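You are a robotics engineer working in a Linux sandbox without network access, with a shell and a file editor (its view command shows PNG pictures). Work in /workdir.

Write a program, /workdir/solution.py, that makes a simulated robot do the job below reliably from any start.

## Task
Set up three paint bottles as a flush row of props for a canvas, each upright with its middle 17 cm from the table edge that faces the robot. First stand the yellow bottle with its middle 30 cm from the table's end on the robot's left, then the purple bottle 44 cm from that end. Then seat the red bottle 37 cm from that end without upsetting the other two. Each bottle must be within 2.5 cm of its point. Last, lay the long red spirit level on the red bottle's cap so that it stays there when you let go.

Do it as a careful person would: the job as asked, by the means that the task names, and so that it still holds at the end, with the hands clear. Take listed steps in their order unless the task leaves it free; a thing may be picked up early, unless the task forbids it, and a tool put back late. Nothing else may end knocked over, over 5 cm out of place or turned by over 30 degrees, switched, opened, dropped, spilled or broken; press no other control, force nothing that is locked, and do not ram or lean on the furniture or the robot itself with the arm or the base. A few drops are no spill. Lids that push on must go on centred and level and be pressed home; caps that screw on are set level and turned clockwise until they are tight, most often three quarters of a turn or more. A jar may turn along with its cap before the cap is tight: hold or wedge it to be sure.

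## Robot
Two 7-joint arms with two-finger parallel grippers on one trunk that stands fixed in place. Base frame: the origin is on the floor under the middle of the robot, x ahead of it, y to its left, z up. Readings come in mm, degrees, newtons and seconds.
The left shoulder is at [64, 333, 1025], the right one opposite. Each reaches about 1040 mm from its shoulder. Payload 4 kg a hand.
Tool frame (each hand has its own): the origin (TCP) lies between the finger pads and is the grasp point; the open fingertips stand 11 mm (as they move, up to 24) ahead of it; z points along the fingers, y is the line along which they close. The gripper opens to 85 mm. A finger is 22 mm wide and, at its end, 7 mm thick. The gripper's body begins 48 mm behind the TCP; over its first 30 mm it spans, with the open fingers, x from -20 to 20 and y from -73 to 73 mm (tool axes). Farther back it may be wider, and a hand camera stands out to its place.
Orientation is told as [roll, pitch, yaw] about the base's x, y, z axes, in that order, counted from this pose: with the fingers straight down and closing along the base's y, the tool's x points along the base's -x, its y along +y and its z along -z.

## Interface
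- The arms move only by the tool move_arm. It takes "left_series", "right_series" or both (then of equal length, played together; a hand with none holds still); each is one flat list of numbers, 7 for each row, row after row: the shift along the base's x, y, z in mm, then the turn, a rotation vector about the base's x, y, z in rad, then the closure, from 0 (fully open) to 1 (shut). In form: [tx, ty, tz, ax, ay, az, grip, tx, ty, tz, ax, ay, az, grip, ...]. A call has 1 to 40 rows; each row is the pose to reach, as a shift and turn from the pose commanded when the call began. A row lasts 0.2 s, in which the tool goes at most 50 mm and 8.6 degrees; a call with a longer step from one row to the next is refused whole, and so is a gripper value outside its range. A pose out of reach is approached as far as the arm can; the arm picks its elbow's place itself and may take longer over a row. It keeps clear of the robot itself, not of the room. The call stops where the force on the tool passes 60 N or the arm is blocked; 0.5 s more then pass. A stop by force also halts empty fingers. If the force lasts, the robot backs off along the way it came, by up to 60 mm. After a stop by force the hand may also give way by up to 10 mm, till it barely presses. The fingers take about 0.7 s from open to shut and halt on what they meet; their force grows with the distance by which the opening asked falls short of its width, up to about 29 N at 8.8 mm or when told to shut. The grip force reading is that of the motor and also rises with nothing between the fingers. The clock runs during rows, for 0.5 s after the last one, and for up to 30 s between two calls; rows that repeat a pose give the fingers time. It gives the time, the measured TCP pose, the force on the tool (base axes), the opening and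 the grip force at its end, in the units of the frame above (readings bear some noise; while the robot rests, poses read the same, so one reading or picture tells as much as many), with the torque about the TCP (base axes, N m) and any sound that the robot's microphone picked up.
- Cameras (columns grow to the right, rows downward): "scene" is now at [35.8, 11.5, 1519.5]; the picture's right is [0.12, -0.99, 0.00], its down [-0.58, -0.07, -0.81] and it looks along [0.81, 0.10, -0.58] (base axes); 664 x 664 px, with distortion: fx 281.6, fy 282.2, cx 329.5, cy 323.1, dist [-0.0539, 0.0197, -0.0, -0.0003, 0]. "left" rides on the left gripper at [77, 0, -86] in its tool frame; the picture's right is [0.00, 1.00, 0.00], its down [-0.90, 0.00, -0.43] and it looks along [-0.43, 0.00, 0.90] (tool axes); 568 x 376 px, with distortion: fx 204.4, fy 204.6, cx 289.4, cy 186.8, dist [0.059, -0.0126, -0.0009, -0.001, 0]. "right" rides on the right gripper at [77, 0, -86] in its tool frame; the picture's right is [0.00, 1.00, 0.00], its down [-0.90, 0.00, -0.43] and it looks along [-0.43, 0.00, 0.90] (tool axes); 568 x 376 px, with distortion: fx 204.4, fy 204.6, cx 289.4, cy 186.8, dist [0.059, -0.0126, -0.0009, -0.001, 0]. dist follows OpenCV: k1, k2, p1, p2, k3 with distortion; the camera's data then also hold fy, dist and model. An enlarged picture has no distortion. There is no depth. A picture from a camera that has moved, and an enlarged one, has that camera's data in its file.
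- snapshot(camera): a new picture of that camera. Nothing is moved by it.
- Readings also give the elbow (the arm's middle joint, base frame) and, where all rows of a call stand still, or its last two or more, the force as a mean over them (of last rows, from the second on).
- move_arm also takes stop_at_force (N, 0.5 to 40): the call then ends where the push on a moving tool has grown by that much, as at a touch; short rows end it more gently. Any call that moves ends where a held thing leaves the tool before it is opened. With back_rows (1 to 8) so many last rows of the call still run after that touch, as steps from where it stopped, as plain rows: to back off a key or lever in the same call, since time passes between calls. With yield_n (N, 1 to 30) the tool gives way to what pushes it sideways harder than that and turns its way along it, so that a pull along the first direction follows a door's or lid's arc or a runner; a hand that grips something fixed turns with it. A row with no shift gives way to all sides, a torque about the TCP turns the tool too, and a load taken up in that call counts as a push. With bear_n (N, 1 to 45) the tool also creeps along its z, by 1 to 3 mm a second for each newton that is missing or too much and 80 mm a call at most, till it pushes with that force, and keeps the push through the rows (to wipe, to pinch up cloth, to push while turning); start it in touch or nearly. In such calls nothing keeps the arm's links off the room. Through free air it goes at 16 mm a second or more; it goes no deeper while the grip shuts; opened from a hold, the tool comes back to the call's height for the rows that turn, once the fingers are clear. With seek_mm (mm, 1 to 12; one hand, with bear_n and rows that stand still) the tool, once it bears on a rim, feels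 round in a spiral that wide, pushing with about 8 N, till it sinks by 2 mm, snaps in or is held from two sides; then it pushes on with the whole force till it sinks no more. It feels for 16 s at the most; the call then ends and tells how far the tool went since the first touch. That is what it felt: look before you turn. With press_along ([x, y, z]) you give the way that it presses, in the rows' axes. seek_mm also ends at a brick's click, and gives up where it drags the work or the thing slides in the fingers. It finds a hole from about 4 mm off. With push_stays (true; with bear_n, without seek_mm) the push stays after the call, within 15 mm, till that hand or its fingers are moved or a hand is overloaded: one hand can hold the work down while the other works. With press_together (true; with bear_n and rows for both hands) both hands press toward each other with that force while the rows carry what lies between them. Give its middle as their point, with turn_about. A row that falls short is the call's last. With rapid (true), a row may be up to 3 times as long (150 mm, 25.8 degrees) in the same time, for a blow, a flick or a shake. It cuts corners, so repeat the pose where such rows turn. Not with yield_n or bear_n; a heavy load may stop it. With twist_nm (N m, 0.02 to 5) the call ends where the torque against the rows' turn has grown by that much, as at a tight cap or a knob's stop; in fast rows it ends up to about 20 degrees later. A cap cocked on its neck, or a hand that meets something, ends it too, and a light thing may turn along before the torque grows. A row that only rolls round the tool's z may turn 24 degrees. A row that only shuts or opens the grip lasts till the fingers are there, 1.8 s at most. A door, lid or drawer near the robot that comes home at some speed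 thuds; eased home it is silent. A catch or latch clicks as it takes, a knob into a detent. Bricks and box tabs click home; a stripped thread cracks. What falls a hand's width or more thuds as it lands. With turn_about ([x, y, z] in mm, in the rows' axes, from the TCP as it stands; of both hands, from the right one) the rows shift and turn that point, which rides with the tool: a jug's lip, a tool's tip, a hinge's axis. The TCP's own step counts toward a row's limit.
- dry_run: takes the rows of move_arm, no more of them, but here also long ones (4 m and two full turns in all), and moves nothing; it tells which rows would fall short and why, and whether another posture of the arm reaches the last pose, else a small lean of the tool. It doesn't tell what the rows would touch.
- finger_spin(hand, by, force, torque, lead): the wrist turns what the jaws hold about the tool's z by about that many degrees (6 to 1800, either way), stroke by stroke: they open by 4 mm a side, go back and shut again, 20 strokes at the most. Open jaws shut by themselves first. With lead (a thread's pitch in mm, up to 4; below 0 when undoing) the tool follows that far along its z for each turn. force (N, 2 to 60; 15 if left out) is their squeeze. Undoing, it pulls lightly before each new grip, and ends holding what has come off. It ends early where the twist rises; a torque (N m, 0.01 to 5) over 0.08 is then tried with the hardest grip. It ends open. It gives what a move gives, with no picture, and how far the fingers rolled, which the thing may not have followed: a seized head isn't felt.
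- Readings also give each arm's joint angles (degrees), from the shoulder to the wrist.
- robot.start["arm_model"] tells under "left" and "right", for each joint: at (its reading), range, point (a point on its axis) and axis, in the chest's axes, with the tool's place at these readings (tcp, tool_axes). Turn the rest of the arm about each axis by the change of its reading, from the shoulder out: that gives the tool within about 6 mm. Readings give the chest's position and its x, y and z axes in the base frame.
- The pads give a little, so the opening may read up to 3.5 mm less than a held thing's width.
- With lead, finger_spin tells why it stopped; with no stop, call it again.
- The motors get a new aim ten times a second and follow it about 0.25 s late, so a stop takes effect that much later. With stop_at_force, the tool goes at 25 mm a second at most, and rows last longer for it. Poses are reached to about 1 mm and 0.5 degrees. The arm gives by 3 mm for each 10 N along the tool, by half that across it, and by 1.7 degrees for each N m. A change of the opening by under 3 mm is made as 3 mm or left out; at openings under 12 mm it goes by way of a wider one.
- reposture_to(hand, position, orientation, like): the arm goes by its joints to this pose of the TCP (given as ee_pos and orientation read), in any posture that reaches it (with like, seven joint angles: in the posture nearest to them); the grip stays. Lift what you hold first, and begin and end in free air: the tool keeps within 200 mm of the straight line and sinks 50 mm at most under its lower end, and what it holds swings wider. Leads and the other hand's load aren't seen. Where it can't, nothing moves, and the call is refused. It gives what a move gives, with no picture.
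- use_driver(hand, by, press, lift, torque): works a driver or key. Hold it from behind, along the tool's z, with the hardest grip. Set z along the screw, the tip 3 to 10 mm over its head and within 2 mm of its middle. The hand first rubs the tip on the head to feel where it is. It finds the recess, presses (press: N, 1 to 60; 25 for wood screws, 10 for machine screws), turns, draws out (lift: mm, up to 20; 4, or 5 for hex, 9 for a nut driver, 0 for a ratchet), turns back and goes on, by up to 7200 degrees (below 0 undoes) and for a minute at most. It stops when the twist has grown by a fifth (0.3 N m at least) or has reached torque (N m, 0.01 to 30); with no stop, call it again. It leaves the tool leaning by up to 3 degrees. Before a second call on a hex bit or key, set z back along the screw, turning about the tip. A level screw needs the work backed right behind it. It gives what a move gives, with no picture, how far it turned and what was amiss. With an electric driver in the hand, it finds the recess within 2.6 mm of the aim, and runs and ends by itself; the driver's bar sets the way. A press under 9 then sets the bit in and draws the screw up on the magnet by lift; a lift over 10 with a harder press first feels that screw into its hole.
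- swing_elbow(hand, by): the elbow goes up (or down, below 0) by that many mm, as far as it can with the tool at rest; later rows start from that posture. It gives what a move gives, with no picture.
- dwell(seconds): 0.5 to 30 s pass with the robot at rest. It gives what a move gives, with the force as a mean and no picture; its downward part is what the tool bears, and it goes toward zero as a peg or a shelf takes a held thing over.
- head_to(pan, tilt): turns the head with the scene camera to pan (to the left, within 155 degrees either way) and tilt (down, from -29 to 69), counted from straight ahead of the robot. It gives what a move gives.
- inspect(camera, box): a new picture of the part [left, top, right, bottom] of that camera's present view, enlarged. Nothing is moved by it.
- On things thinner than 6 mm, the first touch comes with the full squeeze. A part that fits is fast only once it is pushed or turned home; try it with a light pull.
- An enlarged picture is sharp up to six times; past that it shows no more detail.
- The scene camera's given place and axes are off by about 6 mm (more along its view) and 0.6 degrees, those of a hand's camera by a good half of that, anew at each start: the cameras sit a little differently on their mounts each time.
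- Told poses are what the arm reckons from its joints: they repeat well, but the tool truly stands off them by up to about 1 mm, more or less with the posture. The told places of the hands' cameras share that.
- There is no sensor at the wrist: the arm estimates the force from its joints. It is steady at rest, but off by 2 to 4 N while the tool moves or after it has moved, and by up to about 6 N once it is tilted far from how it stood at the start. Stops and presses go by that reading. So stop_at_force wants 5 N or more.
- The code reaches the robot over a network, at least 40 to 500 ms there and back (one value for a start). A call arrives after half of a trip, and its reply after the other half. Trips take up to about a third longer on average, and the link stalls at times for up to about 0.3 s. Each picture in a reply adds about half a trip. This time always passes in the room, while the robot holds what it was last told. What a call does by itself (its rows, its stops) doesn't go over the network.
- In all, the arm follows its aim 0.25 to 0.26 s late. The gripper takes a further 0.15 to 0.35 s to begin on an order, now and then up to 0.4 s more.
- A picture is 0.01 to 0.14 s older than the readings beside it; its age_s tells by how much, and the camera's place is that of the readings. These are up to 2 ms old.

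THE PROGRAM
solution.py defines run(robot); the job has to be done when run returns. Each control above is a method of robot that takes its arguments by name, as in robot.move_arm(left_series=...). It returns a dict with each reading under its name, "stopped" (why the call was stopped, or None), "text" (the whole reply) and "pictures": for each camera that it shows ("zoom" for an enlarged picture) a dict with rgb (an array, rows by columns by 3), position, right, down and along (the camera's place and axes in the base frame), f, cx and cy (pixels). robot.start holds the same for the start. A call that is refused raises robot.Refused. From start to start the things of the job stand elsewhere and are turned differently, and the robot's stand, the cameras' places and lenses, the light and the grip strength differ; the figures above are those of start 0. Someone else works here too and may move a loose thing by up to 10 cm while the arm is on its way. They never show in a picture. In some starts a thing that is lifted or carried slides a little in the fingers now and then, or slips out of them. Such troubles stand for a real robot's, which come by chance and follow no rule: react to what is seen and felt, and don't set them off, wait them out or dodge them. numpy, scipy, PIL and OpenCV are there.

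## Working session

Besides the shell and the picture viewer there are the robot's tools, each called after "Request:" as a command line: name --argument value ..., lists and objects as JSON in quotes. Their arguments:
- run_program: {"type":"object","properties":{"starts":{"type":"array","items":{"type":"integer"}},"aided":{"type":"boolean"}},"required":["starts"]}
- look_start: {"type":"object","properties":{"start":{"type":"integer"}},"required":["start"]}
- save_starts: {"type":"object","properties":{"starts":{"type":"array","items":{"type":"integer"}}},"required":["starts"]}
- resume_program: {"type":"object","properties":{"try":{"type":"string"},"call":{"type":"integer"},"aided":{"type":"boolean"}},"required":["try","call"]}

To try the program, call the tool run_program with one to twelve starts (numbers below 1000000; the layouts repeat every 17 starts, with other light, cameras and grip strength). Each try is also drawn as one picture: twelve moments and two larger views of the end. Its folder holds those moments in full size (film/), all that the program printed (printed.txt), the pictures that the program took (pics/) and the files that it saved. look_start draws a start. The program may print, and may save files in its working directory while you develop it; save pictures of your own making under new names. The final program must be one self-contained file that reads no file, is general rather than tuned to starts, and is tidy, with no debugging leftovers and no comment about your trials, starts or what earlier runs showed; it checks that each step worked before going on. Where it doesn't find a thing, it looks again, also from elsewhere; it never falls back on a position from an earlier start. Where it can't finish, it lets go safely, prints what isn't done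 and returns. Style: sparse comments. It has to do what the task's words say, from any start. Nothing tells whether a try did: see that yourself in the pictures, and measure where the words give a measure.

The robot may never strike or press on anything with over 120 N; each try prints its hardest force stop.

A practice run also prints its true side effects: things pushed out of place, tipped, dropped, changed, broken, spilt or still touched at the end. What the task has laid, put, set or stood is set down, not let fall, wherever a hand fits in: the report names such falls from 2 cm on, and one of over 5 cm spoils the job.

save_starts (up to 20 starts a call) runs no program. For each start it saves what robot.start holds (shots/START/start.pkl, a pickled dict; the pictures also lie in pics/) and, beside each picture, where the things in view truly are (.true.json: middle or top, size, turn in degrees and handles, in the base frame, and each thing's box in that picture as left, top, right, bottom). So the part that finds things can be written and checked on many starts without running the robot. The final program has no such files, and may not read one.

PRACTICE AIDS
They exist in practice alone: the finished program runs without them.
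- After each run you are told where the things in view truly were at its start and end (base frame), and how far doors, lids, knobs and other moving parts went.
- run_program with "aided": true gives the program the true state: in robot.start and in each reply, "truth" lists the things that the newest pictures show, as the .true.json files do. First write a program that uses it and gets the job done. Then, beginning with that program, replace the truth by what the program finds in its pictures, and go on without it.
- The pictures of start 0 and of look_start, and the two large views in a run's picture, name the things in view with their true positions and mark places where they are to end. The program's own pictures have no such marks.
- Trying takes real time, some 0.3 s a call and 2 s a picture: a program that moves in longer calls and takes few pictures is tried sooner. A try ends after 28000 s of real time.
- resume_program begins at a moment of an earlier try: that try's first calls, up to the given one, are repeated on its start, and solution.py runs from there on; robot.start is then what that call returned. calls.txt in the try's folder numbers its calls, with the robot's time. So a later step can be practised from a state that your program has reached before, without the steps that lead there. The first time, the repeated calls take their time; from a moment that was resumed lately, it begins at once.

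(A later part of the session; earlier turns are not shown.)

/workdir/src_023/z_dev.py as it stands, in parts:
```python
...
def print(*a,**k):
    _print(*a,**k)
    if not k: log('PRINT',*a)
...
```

Request:
run_program --starts '[306,307,308,309,310,311,312,313,314]'

```text
start 306: the program ran to its end; ended at 189 s after 106 calls; force stops 0; side effects: none; picture: runs/030_start306/film.png
truly, at the start (base frame, mm): yellow paint bottle middle [754.0, 270.0, 961.0], turned -90.0 degrees; island front edge top [655.0, -310.0, 900.0], turned -90.0 degrees; violet paint bottle middle [709.0, -87.0, 961.0], turned -67.0 degrees; red paint bottle middle [927.0, -4.0, 961.0], turned 61.0 degrees; spirit level middle [592.0, 114.0, 926.0], turned 99.0 degrees; lid middle [927.0, -4.0, 1018.0], turned 61.0 degrees; lid middle [709.0, -87.0, 1018.0], turned -67.0 degrees
truly, at the end (base frame, mm): yellow paint bottle middle [699.0, 126.0, 961.0], turned -92.0 degrees; island front edge top [655.0, -310.0, 900.0], turned -90.0 degrees; violet paint bottle middle [698.0, -26.0, 961.0], turned -74.0 degrees; red paint bottle middle [699.0, 51.0, 961.0], turned 40.0 degrees; spirit level middle [700.0, 49.0, 1052.0], turned 180.0 degrees; lid middle [699.0, 51.0, 1018.0], turned 40.0 degrees
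truly, parts that move: left island drawer slides from 0 (shut) to 400 (open) mm: 0 at the start, 0 to 0 on the way, 0 at the end
The three bottles stand and the level lies on the red cap.

start 307: the program ran to its end; ended at 222 s after 107 calls; force stops 0; side effects: none; picture: runs/030_start307/film.png
truly, at the start (base frame, mm): yellow paint bottle middle [675.0, 270.0, 961.0], turned -90.0 degrees; island front edge top [655.0, -310.0, 900.0], turned -90.0 degrees; violet paint bottle middle [658.0, -175.0, 961.0], turned -157.0 degrees; red paint bottle middle [875.0, -9.0, 961.0], turned 17.0 degrees; spirit level middle [561.0, -45.0, 926.0], turned -87.0 degrees; lid middle [875.0, -9.0, 1018.0], turned 17.0 degrees; lid middle [658.0, -175.0, 1018.0], turned -157.0 degrees
truly, at the end (base frame, mm): yellow paint bottle middle [698.0, 126.0, 961.0], turned -88.0 degrees; island front edge top [655.0, -310.0, 900.0], turned -90.0 degrees; violet paint bottle middle [695.0, -25.0, 961.0], turned -150.0 degrees; red paint bottle middle [700.0, 49.0, 961.0], turned 33.0 degrees; spirit level middle [699.0, 50.0, 1052.0], turned 0.0 degrees; lid middle [700.0, 49.0, 1018.0], turned 33.0 degrees
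truly, parts that move: left island drawer slides from 0 (shut) to 400 (open) mm: 0 at the start, 0 to 0 on the way, 0 at the end
Trouble: the purple slid in the fingers
The three bottles stand and the level lies on the red cap.

start 308: the program ran to its end; ended at 198 s after 104 calls; force stops 0; side effects: none; picture: runs/030_start308/film.png
truly, at the start (base frame, mm): yellow paint bottle middle [664.0, 220.0, 961.0], turned -90.0 degrees; violet paint bottle middle [623.0, -241.0, 961.0], turned -100.0 degrees; red paint bottle middle [862.0, 24.0, 961.0], turned 65.0 degrees; spirit level middle [554.0, 0.0, 926.0], turned -90.0 degrees; lid middle [862.0, 24.0, 1018.0], turned 65.0 degrees; lid middle [623.0, -241.0, 1018.0], turned -100.0 degrees
truly, at the end (base frame, mm): yellow paint bottle middle [699.0, 77.0, 961.0], turned -93.0 degrees; island front edge top [655.0, -360.0, 900.0], turned -90.0 degrees; violet paint bottle middle [700.0, -77.0, 961.0], turned -94.0 degrees; red paint bottle middle [701.0, -1.0, 961.0], turned 42.0 degrees; spirit level middle [699.0, -2.0, 1052.0], turned 0.0 degrees; lid middle [701.0, -1.0, 1018.0], turned 42.0 degrees
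truly, parts that move: left island drawer slides from 0 (shut) to 400 (open) mm: 0 at the start, 0 to 0 on the way, 0 at the end
The three bottles stand and the level lies on the red cap.

start 309: the program ran to its end; ended at 188 s after 104 calls; force stops 0; side effects: none; picture: runs/030_start309/film.png
truly, at the start (base frame, mm): yellow paint bottle middle [700.0, 192.0, 961.0], turned -90.0 degrees; violet paint bottle middle [649.0, -238.0, 961.0], turned 44.0 degrees; red paint bottle middle [865.0, 17.0, 961.0], turned 150.0 degrees; spirit level middle [585.0, 127.0, 926.0], turned -76.0 degrees; lid middle [865.0, 17.0, 1018.0], turned 150.0 degrees; lid middle [649.0, -238.0, 1018.0], turned 44.0 degrees
truly, at the end (base frame, mm): yellow paint bottle middle [701.0, 77.0, 961.0], turned -89.0 degrees; island front edge top [655.0, -360.0, 900.0], turned -90.0 degrees; violet paint bottle middle [699.0, -75.0, 961.0], turned 49.0 degrees; red paint bottle middle [701.0, -1.0, 961.0], turned 129.0 degrees; spirit level middle [701.0, -1.0, 1052.0], turned -1.0 degrees; lid middle [701.0, -1.0, 1018.0], turned 129.0 degrees
truly, parts that move: left island drawer slides from 0 (shut) to 400 (open) mm: 0 at the start, 0 to 0 on the way, 0 at the end
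The three bottles stand and the level lies on the red cap.

start 310: the program ran to its end; ended at 241 s after 132 calls; force stops 0; side effects: none; picture: runs/030_start310/film.png
truly, at the start (base frame, mm): yellow paint bottle middle [744.0, 220.0, 961.0], turned -90.0 degrees; island front edge top [655.0, -360.0, 900.0], turned -90.0 degrees; violet paint bottle middle [680.0, -181.0, 961.0], turned -122.0 degrees; red paint bottle middle [868.0, 6.0, 961.0], turned -37.0 degrees; spirit level middle [746.0, 144.0, 926.0], turned 0.0 degrees; lid middle [868.0, 6.0, 1018.0], turned -37.0 degrees; lid middle [744.0, 220.0, 1018.0], turned -90.0 degrees; lid middle [680.0, -181.0, 1018.0], turned -122.0 degrees
truly, at the end (base frame, mm): yellow paint bottle middle [702.0, 76.0, 961.0], turned -91.0 degrees; island front edge top [655.0, -360.0, 900.0], turned -90.0 degrees; violet paint bottle middle [703.0, -75.0, 961.0], turned -121.0 degrees; red paint bottle middle [703.0, 0.0, 961.0], turned -59.0 degrees; spirit level middle [704.0, 1.0, 1052.0], turned 0.0 degrees; lid middle [703.0, 0.0, 1018.0], turned -59.0 degrees
truly, parts that move: left island drawer slides from 0 (shut) to 400 (open) mm: 0 at the start, 0 to 0 on the way, 0 at the end
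The three bottles stand and the level lies on the red cap.

start 311: the program ran to its end; ended at 209 s after 104 calls; force stops 0; side effects: none; picture: runs/030_start311/film.png
truly, at the start (base frame, mm): yellow paint bottle middle [615.0, 270.0, 961.0], turned -90.0 degrees; violet paint bottle middle [591.0, -110.0, 961.0], turned 71.0 degrees; red paint bottle middle [791.0, -2.0, 961.0], turned 76.0 degrees; spirit level middle [505.0, 50.0, 926.0], turned -90.0 degrees; lid middle [791.0, -2.0, 1018.0], turned 76.0 degrees; lid middle [591.0, -110.0, 1018.0], turned 71.0 degrees; lid middle [715.0, -270.0, 1018.0], turned -90.0 degrees; green paint bottle middle [715.0, -270.0, 961.0], turned -90.0 degrees
truly, at the end (base frame, mm): yellow paint bottle middle [649.0, 132.0, 961.0], turned -91.0 degrees; island front edge top [605.0, -310.0, 900.0], turned -90.0 degrees; violet paint bottle middle [649.0, -20.0, 961.0], turned 61.0 degrees; red paint bottle middle [651.0, 55.0, 961.0], turned 38.0 degrees; spirit level middle [652.0, 54.0, 1052.0], turned -180.0 degrees; lid middle [651.0, 55.0, 1018.0], turned 38.0 degrees; green rag middle [814.0, -654.0, 1007.0], its own corners [[902.0, -640.0, 911.0], [722.0, -657.0, 922.0], [739.0, -658.0, 962.0], [868.0, -683.0, 988.0]], 10% lying open
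truly, parts that move: left island drawer slides from 0 (shut) to 400 (open) mm: 0 at the start, 0 to 0 on the way, 0 at the end
The three bottles stand and the level lies on the red cap.

start 312: the program ran to its end; ended at 221 s after 110 calls; force stops 0; side effects: none; picture: runs/030_start312/film.png
truly, at the start (base frame, mm): yellow paint bottle middle [653.0, 270.0, 961.0], turned -90.0 degrees; island front edge top [555.0, -310.0, 900.0], turned -90.0 degrees; violet paint bottle middle [649.0, -206.0, 961.0], turned 93.0 degrees; red paint bottle middle [868.0, 28.0, 961.0], turned -8.0 degrees; spirit level middle [493.0, 251.0, 926.0], turned -78.0 degrees; lid middle [868.0, 28.0, 1018.0], turned -8.0 degrees; lid middle [649.0, -206.0, 1018.0], turned 93.0 degrees; lid middle [753.0, -270.0, 1018.0], turned -90.0 degrees
truly, at the end (base frame, mm): yellow paint bottle middle [602.0, 130.0, 961.0], turned -91.0 degrees; island front edge top [555.0, -310.0, 900.0], turned -90.0 degrees; violet paint bottle middle [604.0, -22.0, 961.0], turned 94.0 degrees; red paint bottle middle [603.0, 54.0, 961.0], turned -31.0 degrees; spirit level middle [603.0, 51.0, 1052.0], turned 0.0 degrees; lid middle [603.0, 54.0, 1018.0], turned -31.0 degrees; green rag middle [764.0, -654.0, 1007.0], its own corners [[852.0, -640.0, 911.0], [672.0, -657.0, 922.0], [689.0, -658.0, 962.0], [818.0, -683.0, 988.0]], 10% lying open; rag box flap middle [821.0, -737.0, 1112.0], turned to 0.0 degrees (shut 0.0, open 88.0); cardboard rag box middle [760.0, -737.0, 986.0], turned -90.0 degrees; used large cup middle [806.0, -530.0, 960.0], turned -90.0 degrees
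truly, parts that move: left island drawer slides from 0 (shut) to 400 (open) mm: 0 at the start, 0 to 0 on the way, 0 at the end; rag box flap turns from 0 (shut) to 88 (open) degrees: 0 at the start, 0 to 0 on the way, 0 at the end
The three bottles stand and the level lies on the red cap.

start 313: the program ran to its end; ended at 234 s after 131 calls; force stops 0; side effects: none; picture: runs/030_start313/film.png
truly, at the start (base frame, mm): yellow paint bottle middle [650.0, 240.0, 961.0], turned -90.0 degrees; island front edge top [605.0, -310.0, 900.0], turned -90.0 degrees; violet paint bottle middle [607.0, -212.0, 961.0], turned 179.0 degrees; red paint bottle middle [830.0, 17.0, 961.0], turned -102.0 degrees; spirit level middle [520.0, -18.0, 926.0], turned -91.0 degrees; lid middle [830.0, 17.0, 1018.0], turned -102.0 degrees; lid middle [607.0, -212.0, 1018.0], turned 179.0 degrees
truly, at the end (base frame, mm): yellow paint bottle middle [650.0, 127.0, 961.0], turned -72.0 degrees; island front edge top [605.0, -310.0, 900.0], turned -90.0 degrees; violet paint bottle middle [653.0, -24.0, 961.0], turned 180.0 degrees; red paint bottle middle [652.0, 52.0, 961.0], turned -133.0 degrees; spirit level middle [651.0, 51.0, 1052.0], turned -180.0 degrees; lid middle [652.0, 52.0, 1018.0], turned -133.0 degrees; green rag middle [814.0, -654.0, 1007.0], its own corners [[902.0, -640.0, 911.0], [722.0, -657.0, 922.0], [739.0, -658.0, 962.0], [868.0, -683.0, 988.0]], 10% lying open
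truly, parts that move: left island drawer slides from 0 (shut) to 400 (open) mm: 0 at the start, 0 to 0 on the way, 0 at the end
Trouble: the yellow slid in the fingers
The three bottles stand and the level lies on the red cap.

start 314: the program ran to its end; ended at 275 s after 150 calls; force stops 0; side effects: none; picture: runs/030_start314/film.png
truly, at the start (base frame, mm): yellow paint bottle middle [749.0, 220.0, 961.0], turned -90.0 degrees; island front edge top [655.0, -360.0, 900.0], turned -90.0 degrees; violet paint bottle middle [711.0, -235.0, 961.0], turned 81.0 degrees; red paint bottle middle [931.0, -7.0, 961.0], turned -93.0 degrees; spirit level middle [598.0, 49.0, 926.0], turned -87.0 degrees; lid middle [931.0, -7.0, 1018.0], turned -93.0 degrees; lid middle [711.0, -235.0, 1018.0], turned 81.0 degrees
truly, at the end (base frame, mm): yellow paint bottle middle [700.0, 79.0, 961.0], turned -94.0 degrees; island front edge top [655.0, -360.0, 900.0], turned -90.0 degrees; violet paint bottle middle [701.0, -72.0, 961.0], turned 89.0 degrees; red paint bottle middle [701.0, 5.0, 961.0], turned -113.0 degrees; spirit level middle [700.0, 6.0, 1052.0], turned -180.0 degrees; lid middle [701.0, 5.0, 1018.0], turned -113.0 degrees
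truly, parts that move: left island drawer slides from 0 (shut) to 400 (open) mm: 0 at the start, 0 to 0 on the way, 0 at the end
Trouble: the purple slid in the fingers
Trouble: it slipped out of the fingers
Trouble: stopped in row 1 (left hand): the held thing left the tool
The three bottles stand and the level lies on the red cap.
```

Request:
run_program --starts '[315,316,317,318,319,320,321,322]'

```text
start 315: the program ran to its end; ended at 215 s after 109 calls; force stops 0; side effects: none; picture: runs/031_start315/film.png
truly, at the start (base frame, mm): yellow paint bottle middle [753.0, 220.0, 961.0], turned -90.0 degrees; violet paint bottle middle [678.0, -202.0, 961.0], turned 170.0 degrees; red paint bottle middle [975.0, 20.0, 961.0], turned -111.0 degrees; spirit level middle [577.0, 59.0, 926.0], turned -99.0 degrees; lid middle [975.0, 20.0, 1018.0], turned -111.0 degrees; lid middle [678.0, -202.0, 1018.0], turned 170.0 degrees
truly, at the end (base frame, mm): yellow paint bottle middle [701.0, 75.0, 961.0], turned -93.0 degrees; island front edge top [655.0, -360.0, 900.0], turned -90.0 degrees; violet paint bottle middle [702.0, -76.0, 961.0], turned 173.0 degrees; red paint bottle middle [702.0, 0.0, 961.0], turned -131.0 degrees; spirit level middle [701.0, 0.0, 1052.0], turned -180.0 degrees; lid middle [702.0, 0.0, 1018.0], turned -131.0 degrees
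truly, parts that move: left island drawer slides from 0 (shut) to 400 (open) mm: 0 at the start, 0 to 0 on the way, 0 at the end
The three bottles stand and the level lies on the red cap.

start 316: the program ran to its end; ended at 196 s after 107 calls; force stops 0; side effects: none; picture: runs/031_start316/film.png
truly, at the start (base frame, mm): yellow paint bottle middle [683.0, 220.0, 961.0], turned -90.0 degrees; island front edge top [605.0, -360.0, 900.0], turned -90.0 degrees; violet paint bottle middle [671.0, -253.0, 961.0], turned 84.0 degrees; red paint bottle middle [893.0, -29.0, 961.0], turned -17.0 degrees; spirit level middle [522.0, -60.0, 926.0], turned 95.0 degrees; lid middle [893.0, -29.0, 1018.0], turned -17.0 degrees; lid middle [671.0, -253.0, 1018.0], turned 84.0 degrees; lid middle [783.0, -320.0, 1018.0], turned -90.0 degrees; green paint bottle middle [783.0, -320.0, 961.0], turned -90.0 degrees
truly, at the end (base frame, mm): yellow paint bottle middle [650.0, 81.0, 961.0], turned -93.0 degrees; island front edge top [605.0, -360.0, 900.0], turned -90.0 degrees; violet paint bottle middle [650.0, -71.0, 961.0], turned 90.0 degrees; red paint bottle middle [650.0, 7.0, 961.0], turned -36.0 degrees; spirit level middle [649.0, 6.0, 1052.0], turned -180.0 degrees; lid middle [650.0, 7.0, 1018.0], turned -36.0 degrees; green rag middle [814.0, -703.0, 1007.0], its own corners [[902.0, -690.0, 911.0], [723.0, -707.0, 922.0], [739.0, -708.0, 962.0], [868.0, -732.0, 988.0]], 10% lying open
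truly, parts that move: left island drawer slides from 0 (shut) to 400 (open) mm: 0 at the start, 0 to 0 on the way, 0 at the end
The three bottles stand and the level lies on the red cap.

start 317: the program ran to its end; ended at 213 s after 107 calls; force stops 0; side effects: none; picture: runs/031_start317/film.png
truly, at the start (base frame, mm): yellow paint bottle middle [705.0, 170.0, 961.0], turned -90.0 degrees; violet paint bottle middle [710.0, -190.0, 961.0], turned 101.0 degrees; red paint bottle middle [890.0, -45.0, 961.0], turned -105.0 degrees; spirit level middle [557.0, -205.0, 926.0], turned -85.0 degrees; lid middle [890.0, -45.0, 1018.0], turned -105.0 degrees; lid middle [710.0, -190.0, 1018.0], turned 101.0 degrees
truly, at the end (base frame, mm): yellow paint bottle middle [651.0, 30.0, 961.0], turned -90.0 degrees; island front edge top [605.0, -410.0, 900.0], turned -90.0 degrees; violet paint bottle middle [651.0, -121.0, 961.0], turned 95.0 degrees; red paint bottle middle [652.0, -45.0, 961.0], turned -123.0 degrees; spirit level middle [653.0, -46.0, 1052.0], turned 0.0 degrees; lid middle [652.0, -45.0, 1018.0], turned -123.0 degrees
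truly, parts that move: left island drawer slides from 0 (shut) to 400 (open) mm: 0 at the start, 0 to 0 on the way, 0 at the end
The three bottles stand and the level lies on the red cap.

start 318: the program ran to its end; ended at 175 s after 100 calls; force stops 0; side effects: none; picture: runs/031_start318/film.png
truly, at the start (base frame, mm): yellow paint bottle middle [700.0, 151.0, 961.0], turned -90.0 degrees; island front edge top [655.0, -410.0, 900.0], turned -90.0 degrees; violet paint bottle middle [722.0, -227.0, 961.0], turned 66.0 degrees; red paint bottle middle [870.0, -109.0, 961.0], turned 97.0 degrees; spirit level middle [612.0, -106.0, 926.0], turned -99.0 degrees; lid middle [870.0, -109.0, 1018.0], turned 97.0 degrees; lid middle [722.0, -227.0, 1018.0], turned 66.0 degrees
truly, at the end (base frame, mm): yellow paint bottle middle [699.0, 26.0, 961.0], turned -102.0 degrees; island front edge top [655.0, -410.0, 900.0], turned -90.0 degrees; violet paint bottle middle [700.0, -126.0, 961.0], turned 64.0 degrees; red paint bottle middle [700.0, -50.0, 961.0], turned 68.0 degrees; spirit level middle [701.0, -51.0, 1052.0], turned -180.0 degrees; lid middle [700.0, -50.0, 1018.0], turned 68.0 degrees
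truly, parts that move: left island drawer slides from 0 (shut) to 400 (open) mm: 0 at the start, 0 to 0 on the way, 0 at the end
The three bottles stand and the level lies on the red cap.

start 319: the program ran to its end; ended at 233 s after 132 calls; force stops 0; side effects: none; picture: runs/031_start319/film.png
truly, at the start (base frame, mm): yellow paint bottle middle [682.0, 220.0, 961.0], turned -90.0 degrees; island front edge top [605.0, -360.0, 900.0], turned -90.0 degrees; violet paint bottle middle [696.0, -139.0, 961.0], turned -164.0 degrees; red paint bottle middle [906.0, 66.0, 961.0], turned 83.0 degrees; spirit level middle [572.0, 0.0, 926.0], turned -90.0 degrees; lid middle [906.0, 66.0, 1018.0], turned 83.0 degrees; lid middle [696.0, -139.0, 1018.0], turned -164.0 degrees
truly, at the end (base frame, mm): yellow paint bottle middle [648.0, 77.0, 961.0], turned -94.0 degrees; island front edge top [605.0, -360.0, 900.0], turned -90.0 degrees; violet paint bottle middle [649.0, -75.0, 961.0], turned -170.0 degrees; red paint bottle middle [651.0, 1.0, 961.0], turned 51.0 degrees; spirit level middle [650.0, 2.0, 1052.0], turned 180.0 degrees; lid middle [651.0, 1.0, 1018.0], turned 51.0 degrees; green rag middle [814.0, -704.0, 1007.0], its own corners [[902.0, -690.0, 911.0], [722.0, -707.0, 922.0], [739.0, -708.0, 962.0], [868.0, -733.0, 988.0]], 10% lying open
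truly, parts that move: left island drawer slides from 0 (shut) to 400 (open) mm: 0 at the start, 0 to 0 on the way, 0 at the end
The three bottles stand and the level lies on the red cap.

start 320: the program ran to its end; ended at 220 s after 106 calls; force stops 0; side effects: none; picture: runs/031_start320/film.png
truly, at the start (base frame, mm): yellow paint bottle middle [598.0, 220.0, 961.0], turned -90.0 degrees; island front edge top [605.0, -360.0, 900.0], turned -90.0 degrees; violet paint bottle middle [597.0, -166.0, 961.0], turned 42.0 degrees; red paint bottle middle [815.0, -43.0, 961.0], turned 16.0 degrees; spirit level middle [512.0, 89.0, 926.0], turned 87.0 degrees; lid middle [815.0, -43.0, 1018.0], turned 16.0 degrees; lid middle [598.0, 220.0, 1018.0], turned -90.0 degrees; lid middle [597.0, -166.0, 1018.0], turned 42.0 degrees; lid middle [763.0, 320.0, 1018.0], turned -47.0 degrees; plastic cup middle [758.0, 222.0, 947.0], turned -90.0 degrees; blue paint bottle middle [763.0, 320.0, 961.0], turned -47.0 degrees
truly, at the end (base frame, mm): yellow paint bottle middle [650.0, 78.0, 961.0], turned -91.0 degrees; island front edge top [605.0, -360.0, 900.0], turned -90.0 degrees; violet paint bottle middle [653.0, -72.0, 961.0], turned 39.0 degrees; red paint bottle middle [652.0, 3.0, 961.0], turned -17.0 degrees; spirit level middle [653.0, 1.0, 1052.0], turned 0.0 degrees; lid middle [652.0, 3.0, 1018.0], turned -17.0 degrees; lid middle [698.0, -320.0, 1018.0], turned -90.0 degrees; green rag middle [814.0, -704.0, 1007.0], its own corners [[902.0, -690.0, 911.0], [722.0, -707.0, 922.0], [739.0, -708.0, 962.0], [868.0, -733.0, 988.0]], 10% lying open
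truly, parts that move: left island drawer slides from 0 (shut) to 400 (open) mm: 0 at the start, 0 to 0 on the way, 0 at the end
The three bottles stand and the level lies on the red cap.

start 321: the program ran to its end; ended at 237 s after 130 calls; force stops 0; side effects: none; picture: runs/031_start321/film.png
truly, at the start (base frame, mm): yellow paint bottle middle [562.0, 270.0, 961.0], turned -90.0 degrees; island front edge top [555.0, -310.0, 900.0], turned -90.0 degrees; violet paint bottle middle [633.0, -115.0, 961.0], turned -103.0 degrees; red paint bottle middle [742.0, 54.0, 961.0], turned -116.0 degrees; spirit level middle [491.0, -39.0, 926.0], turned 96.0 degrees; lid middle [742.0, 54.0, 1018.0], turned -116.0 degrees; lid middle [562.0, 270.0, 1018.0], turned -90.0 degrees; lid middle [633.0, -115.0, 1018.0], turned -103.0 degrees; lid middle [662.0, -270.0, 1018.0], turned -90.0 degrees; lid middle [727.0, 370.0, 1018.0], turned -47.0 degrees; plastic cup middle [722.0, 272.0, 947.0], turned -90.0 degrees; green paint bottle middle [662.0, -270.0, 961.0], turned -90.0 degrees; blue paint bottle middle [727.0, 370.0, 961.0], turned -47.0 degrees
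truly, at the end (base frame, mm): yellow paint bottle middle [600.0, 123.0, 961.0], turned -87.0 degrees; island front edge top [555.0, -310.0, 900.0], turned -90.0 degrees; violet paint bottle middle [598.0, -28.0, 961.0], turned -115.0 degrees; red paint bottle middle [599.0, 48.0, 961.0], turned -123.0 degrees; spirit level middle [601.0, 47.0, 1052.0], turned -180.0 degrees; lid middle [599.0, 48.0, 1018.0], turned -123.0 degrees; green rag middle [764.0, -654.0, 1007.0], its own corners [[852.0, -640.0, 911.0], [672.0, -657.0, 922.0], [689.0, -658.0, 962.0], [818.0, -683.0, 988.0]], 10% lying open; lid middle [727.0, 370.0, 1018.0], turned -47.0 degrees; rag box flap middle [821.0, -737.0, 1112.0], turned to 0.0 degrees (shut 0.0, open 88.0); cardboard rag box middle [760.0, -737.0, 986.0], turned -90.0 degrees; lid middle [662.0, -270.0, 1018.0], turned -90.0 degrees; used large cup middle [806.0, -530.0, 960.0], turned -90.0 degrees; blue paint bottle middle [727.0, 370.0, 961.0], turned -47.0 degrees
truly, parts that move: rag box flap turns from 0 (shut) to 88 (open) degrees: 0 at the start, 0 to 0 on the way, 0 at the end; left island drawer slides from 0 (shut) to 400 (open) mm: 0 at the start, 0 to 0 on the way, 0 at the end
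Trouble: the purple slid in the fingers
The three bottles stand and the level lies on the red cap.

start 322: the program ran to its end; ended at 241 s after 128 calls; force stops 0; side effects: none; picture: runs/031_start322/film.png
truly, at the start (base frame, mm): yellow paint bottle middle [708.0, 220.0, 961.0], turned -90.0 degrees; island front edge top [605.0, -360.0, 900.0], turned -90.0 degrees; violet paint bottle middle [671.0, -292.0, 961.0], turned -15.0 degrees; red paint bottle middle [911.0, -13.0, 961.0], turned -160.0 degrees; spirit level middle [598.0, 0.0, 926.0], turned -90.0 degrees; lid middle [911.0, -13.0, 1018.0], turned -160.0 degrees; lid middle [671.0, -292.0, 1018.0], turned -15.0 degrees; lid middle [808.0, -320.0, 1018.0], turned -90.0 degrees
truly, at the end (base frame, mm): yellow paint bottle middle [651.0, 76.0, 961.0], turned -95.0 degrees; island front edge top [605.0, -360.0, 900.0], turned -90.0 degrees; violet paint bottle middle [650.0, -75.0, 961.0], turned -5.0 degrees; red paint bottle middle [650.0, 0.0, 961.0], turned 179.0 degrees; spirit level middle [651.0, -1.0, 1052.0], turned 0.0 degrees; lid middle [650.0, 0.0, 1018.0], turned 179.0 degrees; green rag middle [814.0, -704.0, 1007.0], its own corners [[902.0, -690.0, 911.0], [722.0, -707.0, 922.0], [739.0, -708.0, 962.0], [868.0, -733.0, 988.0]], 10% lying open
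truly, parts that move: left island drawer slides from 0 (shut) to 400 (open) mm: 0 at the start, 0 to 0 on the way, 0 at the end
The three bottles stand and the level lies on the red cap.
```

View /workdir/runs/030_start314/film.png

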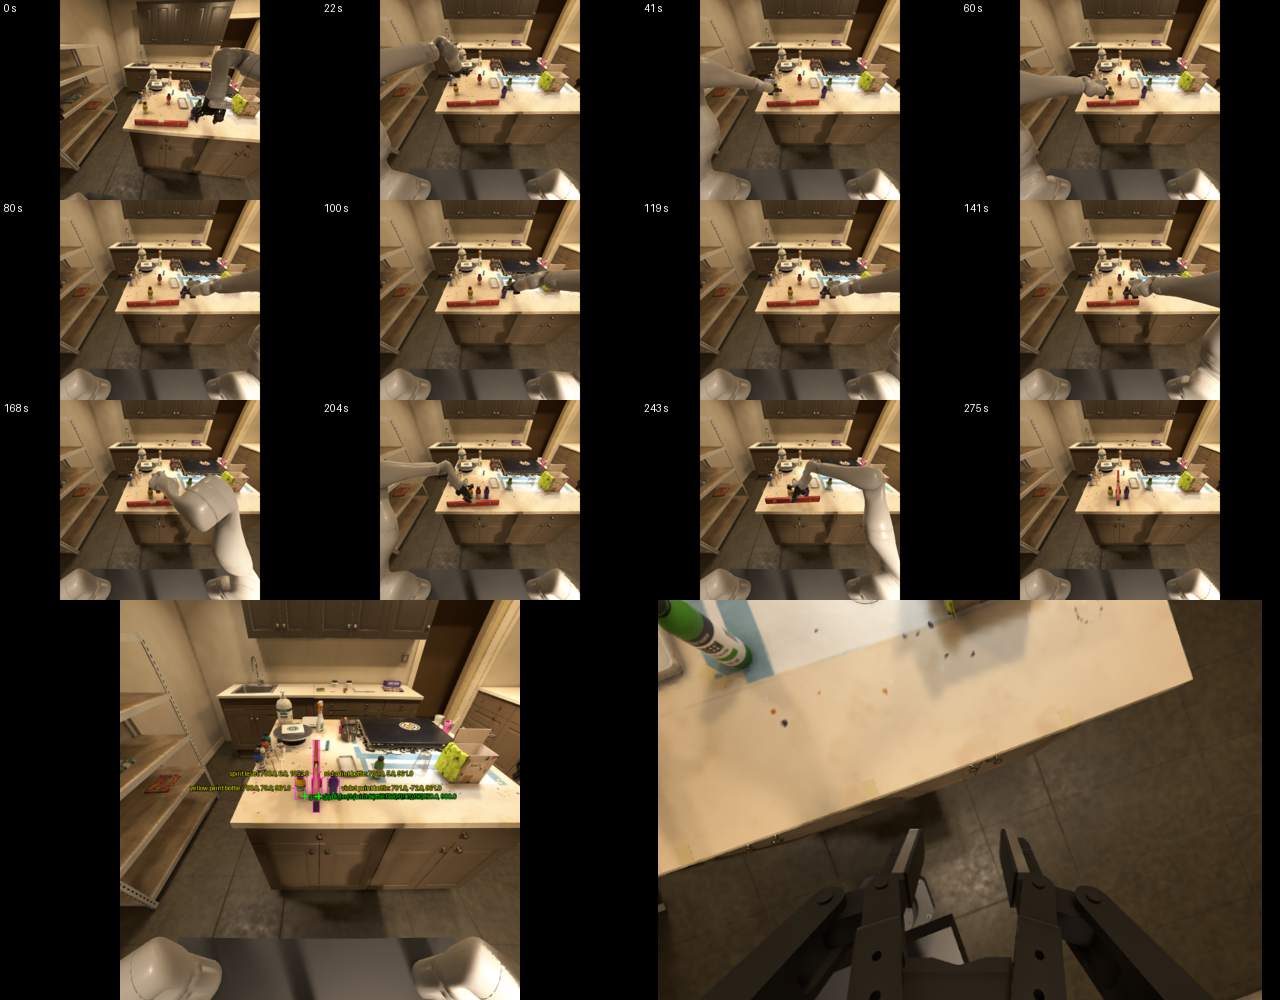

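```bash
cd /workdir && md5sum solution.py solution_030.py runs/031_start322/solution.py runs/030_start306/solution.py; grep -n -i -E "open\(|pickle|truth|debug|trial|log\(" solution.py; grep -n "#" solution.py; grep -l Trouble runs/03[01]_*/printed.txt; grep -h Trouble runs/03[01]_*/printed.txt; python - <<'EOF'
import numpy as np
R={306:((655,-310),(699,126),(698,-26),(699,51)),307:((655,-310),(698,126),(695,-25),(700,49)),308:((655,-360),(699,77),(700,-77),(701,-1)),309:((655,-360),(701,77),(699,-75),(701,-1)),310:((655,-360),(702,76),(703,-75),(703,0)),311:((605,-310),(649,132),(649,-20),(651,55)),312:((555,-310),(602,130),(604,-22),(603,54)),313:((605,-310),(650,127),(653,-24),(652,52)),314:((655,-360),(700,79),(701,-72),(701,5)),315:((655,-360),(701,75),(702,-76),(702,0)),316:((605,-360),(650,81),(650,-71),(650,7)),317:((605,-410),(651,30),(651,-121),(652,-45)),318:((655,-410),(699,26),(700,-126),(700,-50)),319:((605,-360),(648,77),(649,-75),(651,1)),320:((605,-360),(650,78),(653,-72),(652,3)),321:((555,-310),(600,123),(598,-28),(599,48)),322:((605,-360),(651,76),(650,-75),(650,0))}
print({s:round(max(np.hypot(p[0]-e[0]-45,p[1]-(e[1]+730-a)) for p,a in zip(b,(300,440,370))),1) for s,(e,*b) in R.items()})
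EOF
```

```text
9c86c76eef51b872df5bbd12e83ca1ac  solution.py
9c86c76eef51b872df5bbd12e83ca1ac  solution_030.py
9c86c76eef51b872df5bbd12e83ca1ac  runs/031_start322/solution.py
9c86c76eef51b872df5bbd12e83ca1ac  runs/030_start306/solution.py
349:        redness, blueness = np.log(rgb[..., 0] / rgb[..., 1]), np.log(rgb[..., 2] / rgb[..., 1])
434:    light, best = np.log(np.clip(view.light, 0.15, 0.8)), np.zeros(3)
301:# How well a thing at some pose explains a picture, and whether it is plainly there or plainly not.
782:        # From one viewpoint, the level on the cap can pass for one that lies farther off on the table.
826:# One pick and place: the opening to come in with, the tool's poses at both ends and the heights to carry at.
829:# `grip` is the thing's pose in the tool frame, `first_seen` the same as the hand's camera had it at the start;
830:# `trail` lists the tool's poses since then.
927:    # Looking round
949:            # Two views agree on the table's end only at the right height; a small mismatch is camera error.
978:    # Moving the hands
1180:    # Bottles
1245:    # Level
1306:    # The order of work
runs/030_start307/printed.txt
runs/030_start313/printed.txt
runs/030_start314/printed.txt
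runs/031_start321/printed.txt
Trouble: the purple slid in the fingers
Trouble: the yellow slid in the fingers
Trouble: the purple slid in the fingers
Trouble: it slipped out of the fingers
Trouble: stopped in row 1 (left hand): the held thing left the tool
Trouble: the purple slid in the fingers
{306: np.float64(6.3), 307: np.float64(7.1), 308: np.float64(7.1), 309: np.float64(7.1), 310: np.float64(6.3), 311: np.float64(12.0), 312: np.float64(10.2), 313: np.float64(7.0), 314: np.float64(9.0), 315: np.float64(6.3), 316: np.float64(11.0), 317: np.float64(10.0), 318: np.float64(6.1), 319: np.float64(7.3), 320: np.float64(8.0), 321: np.float64(8.2), 322: np.float64(6.1)}
```

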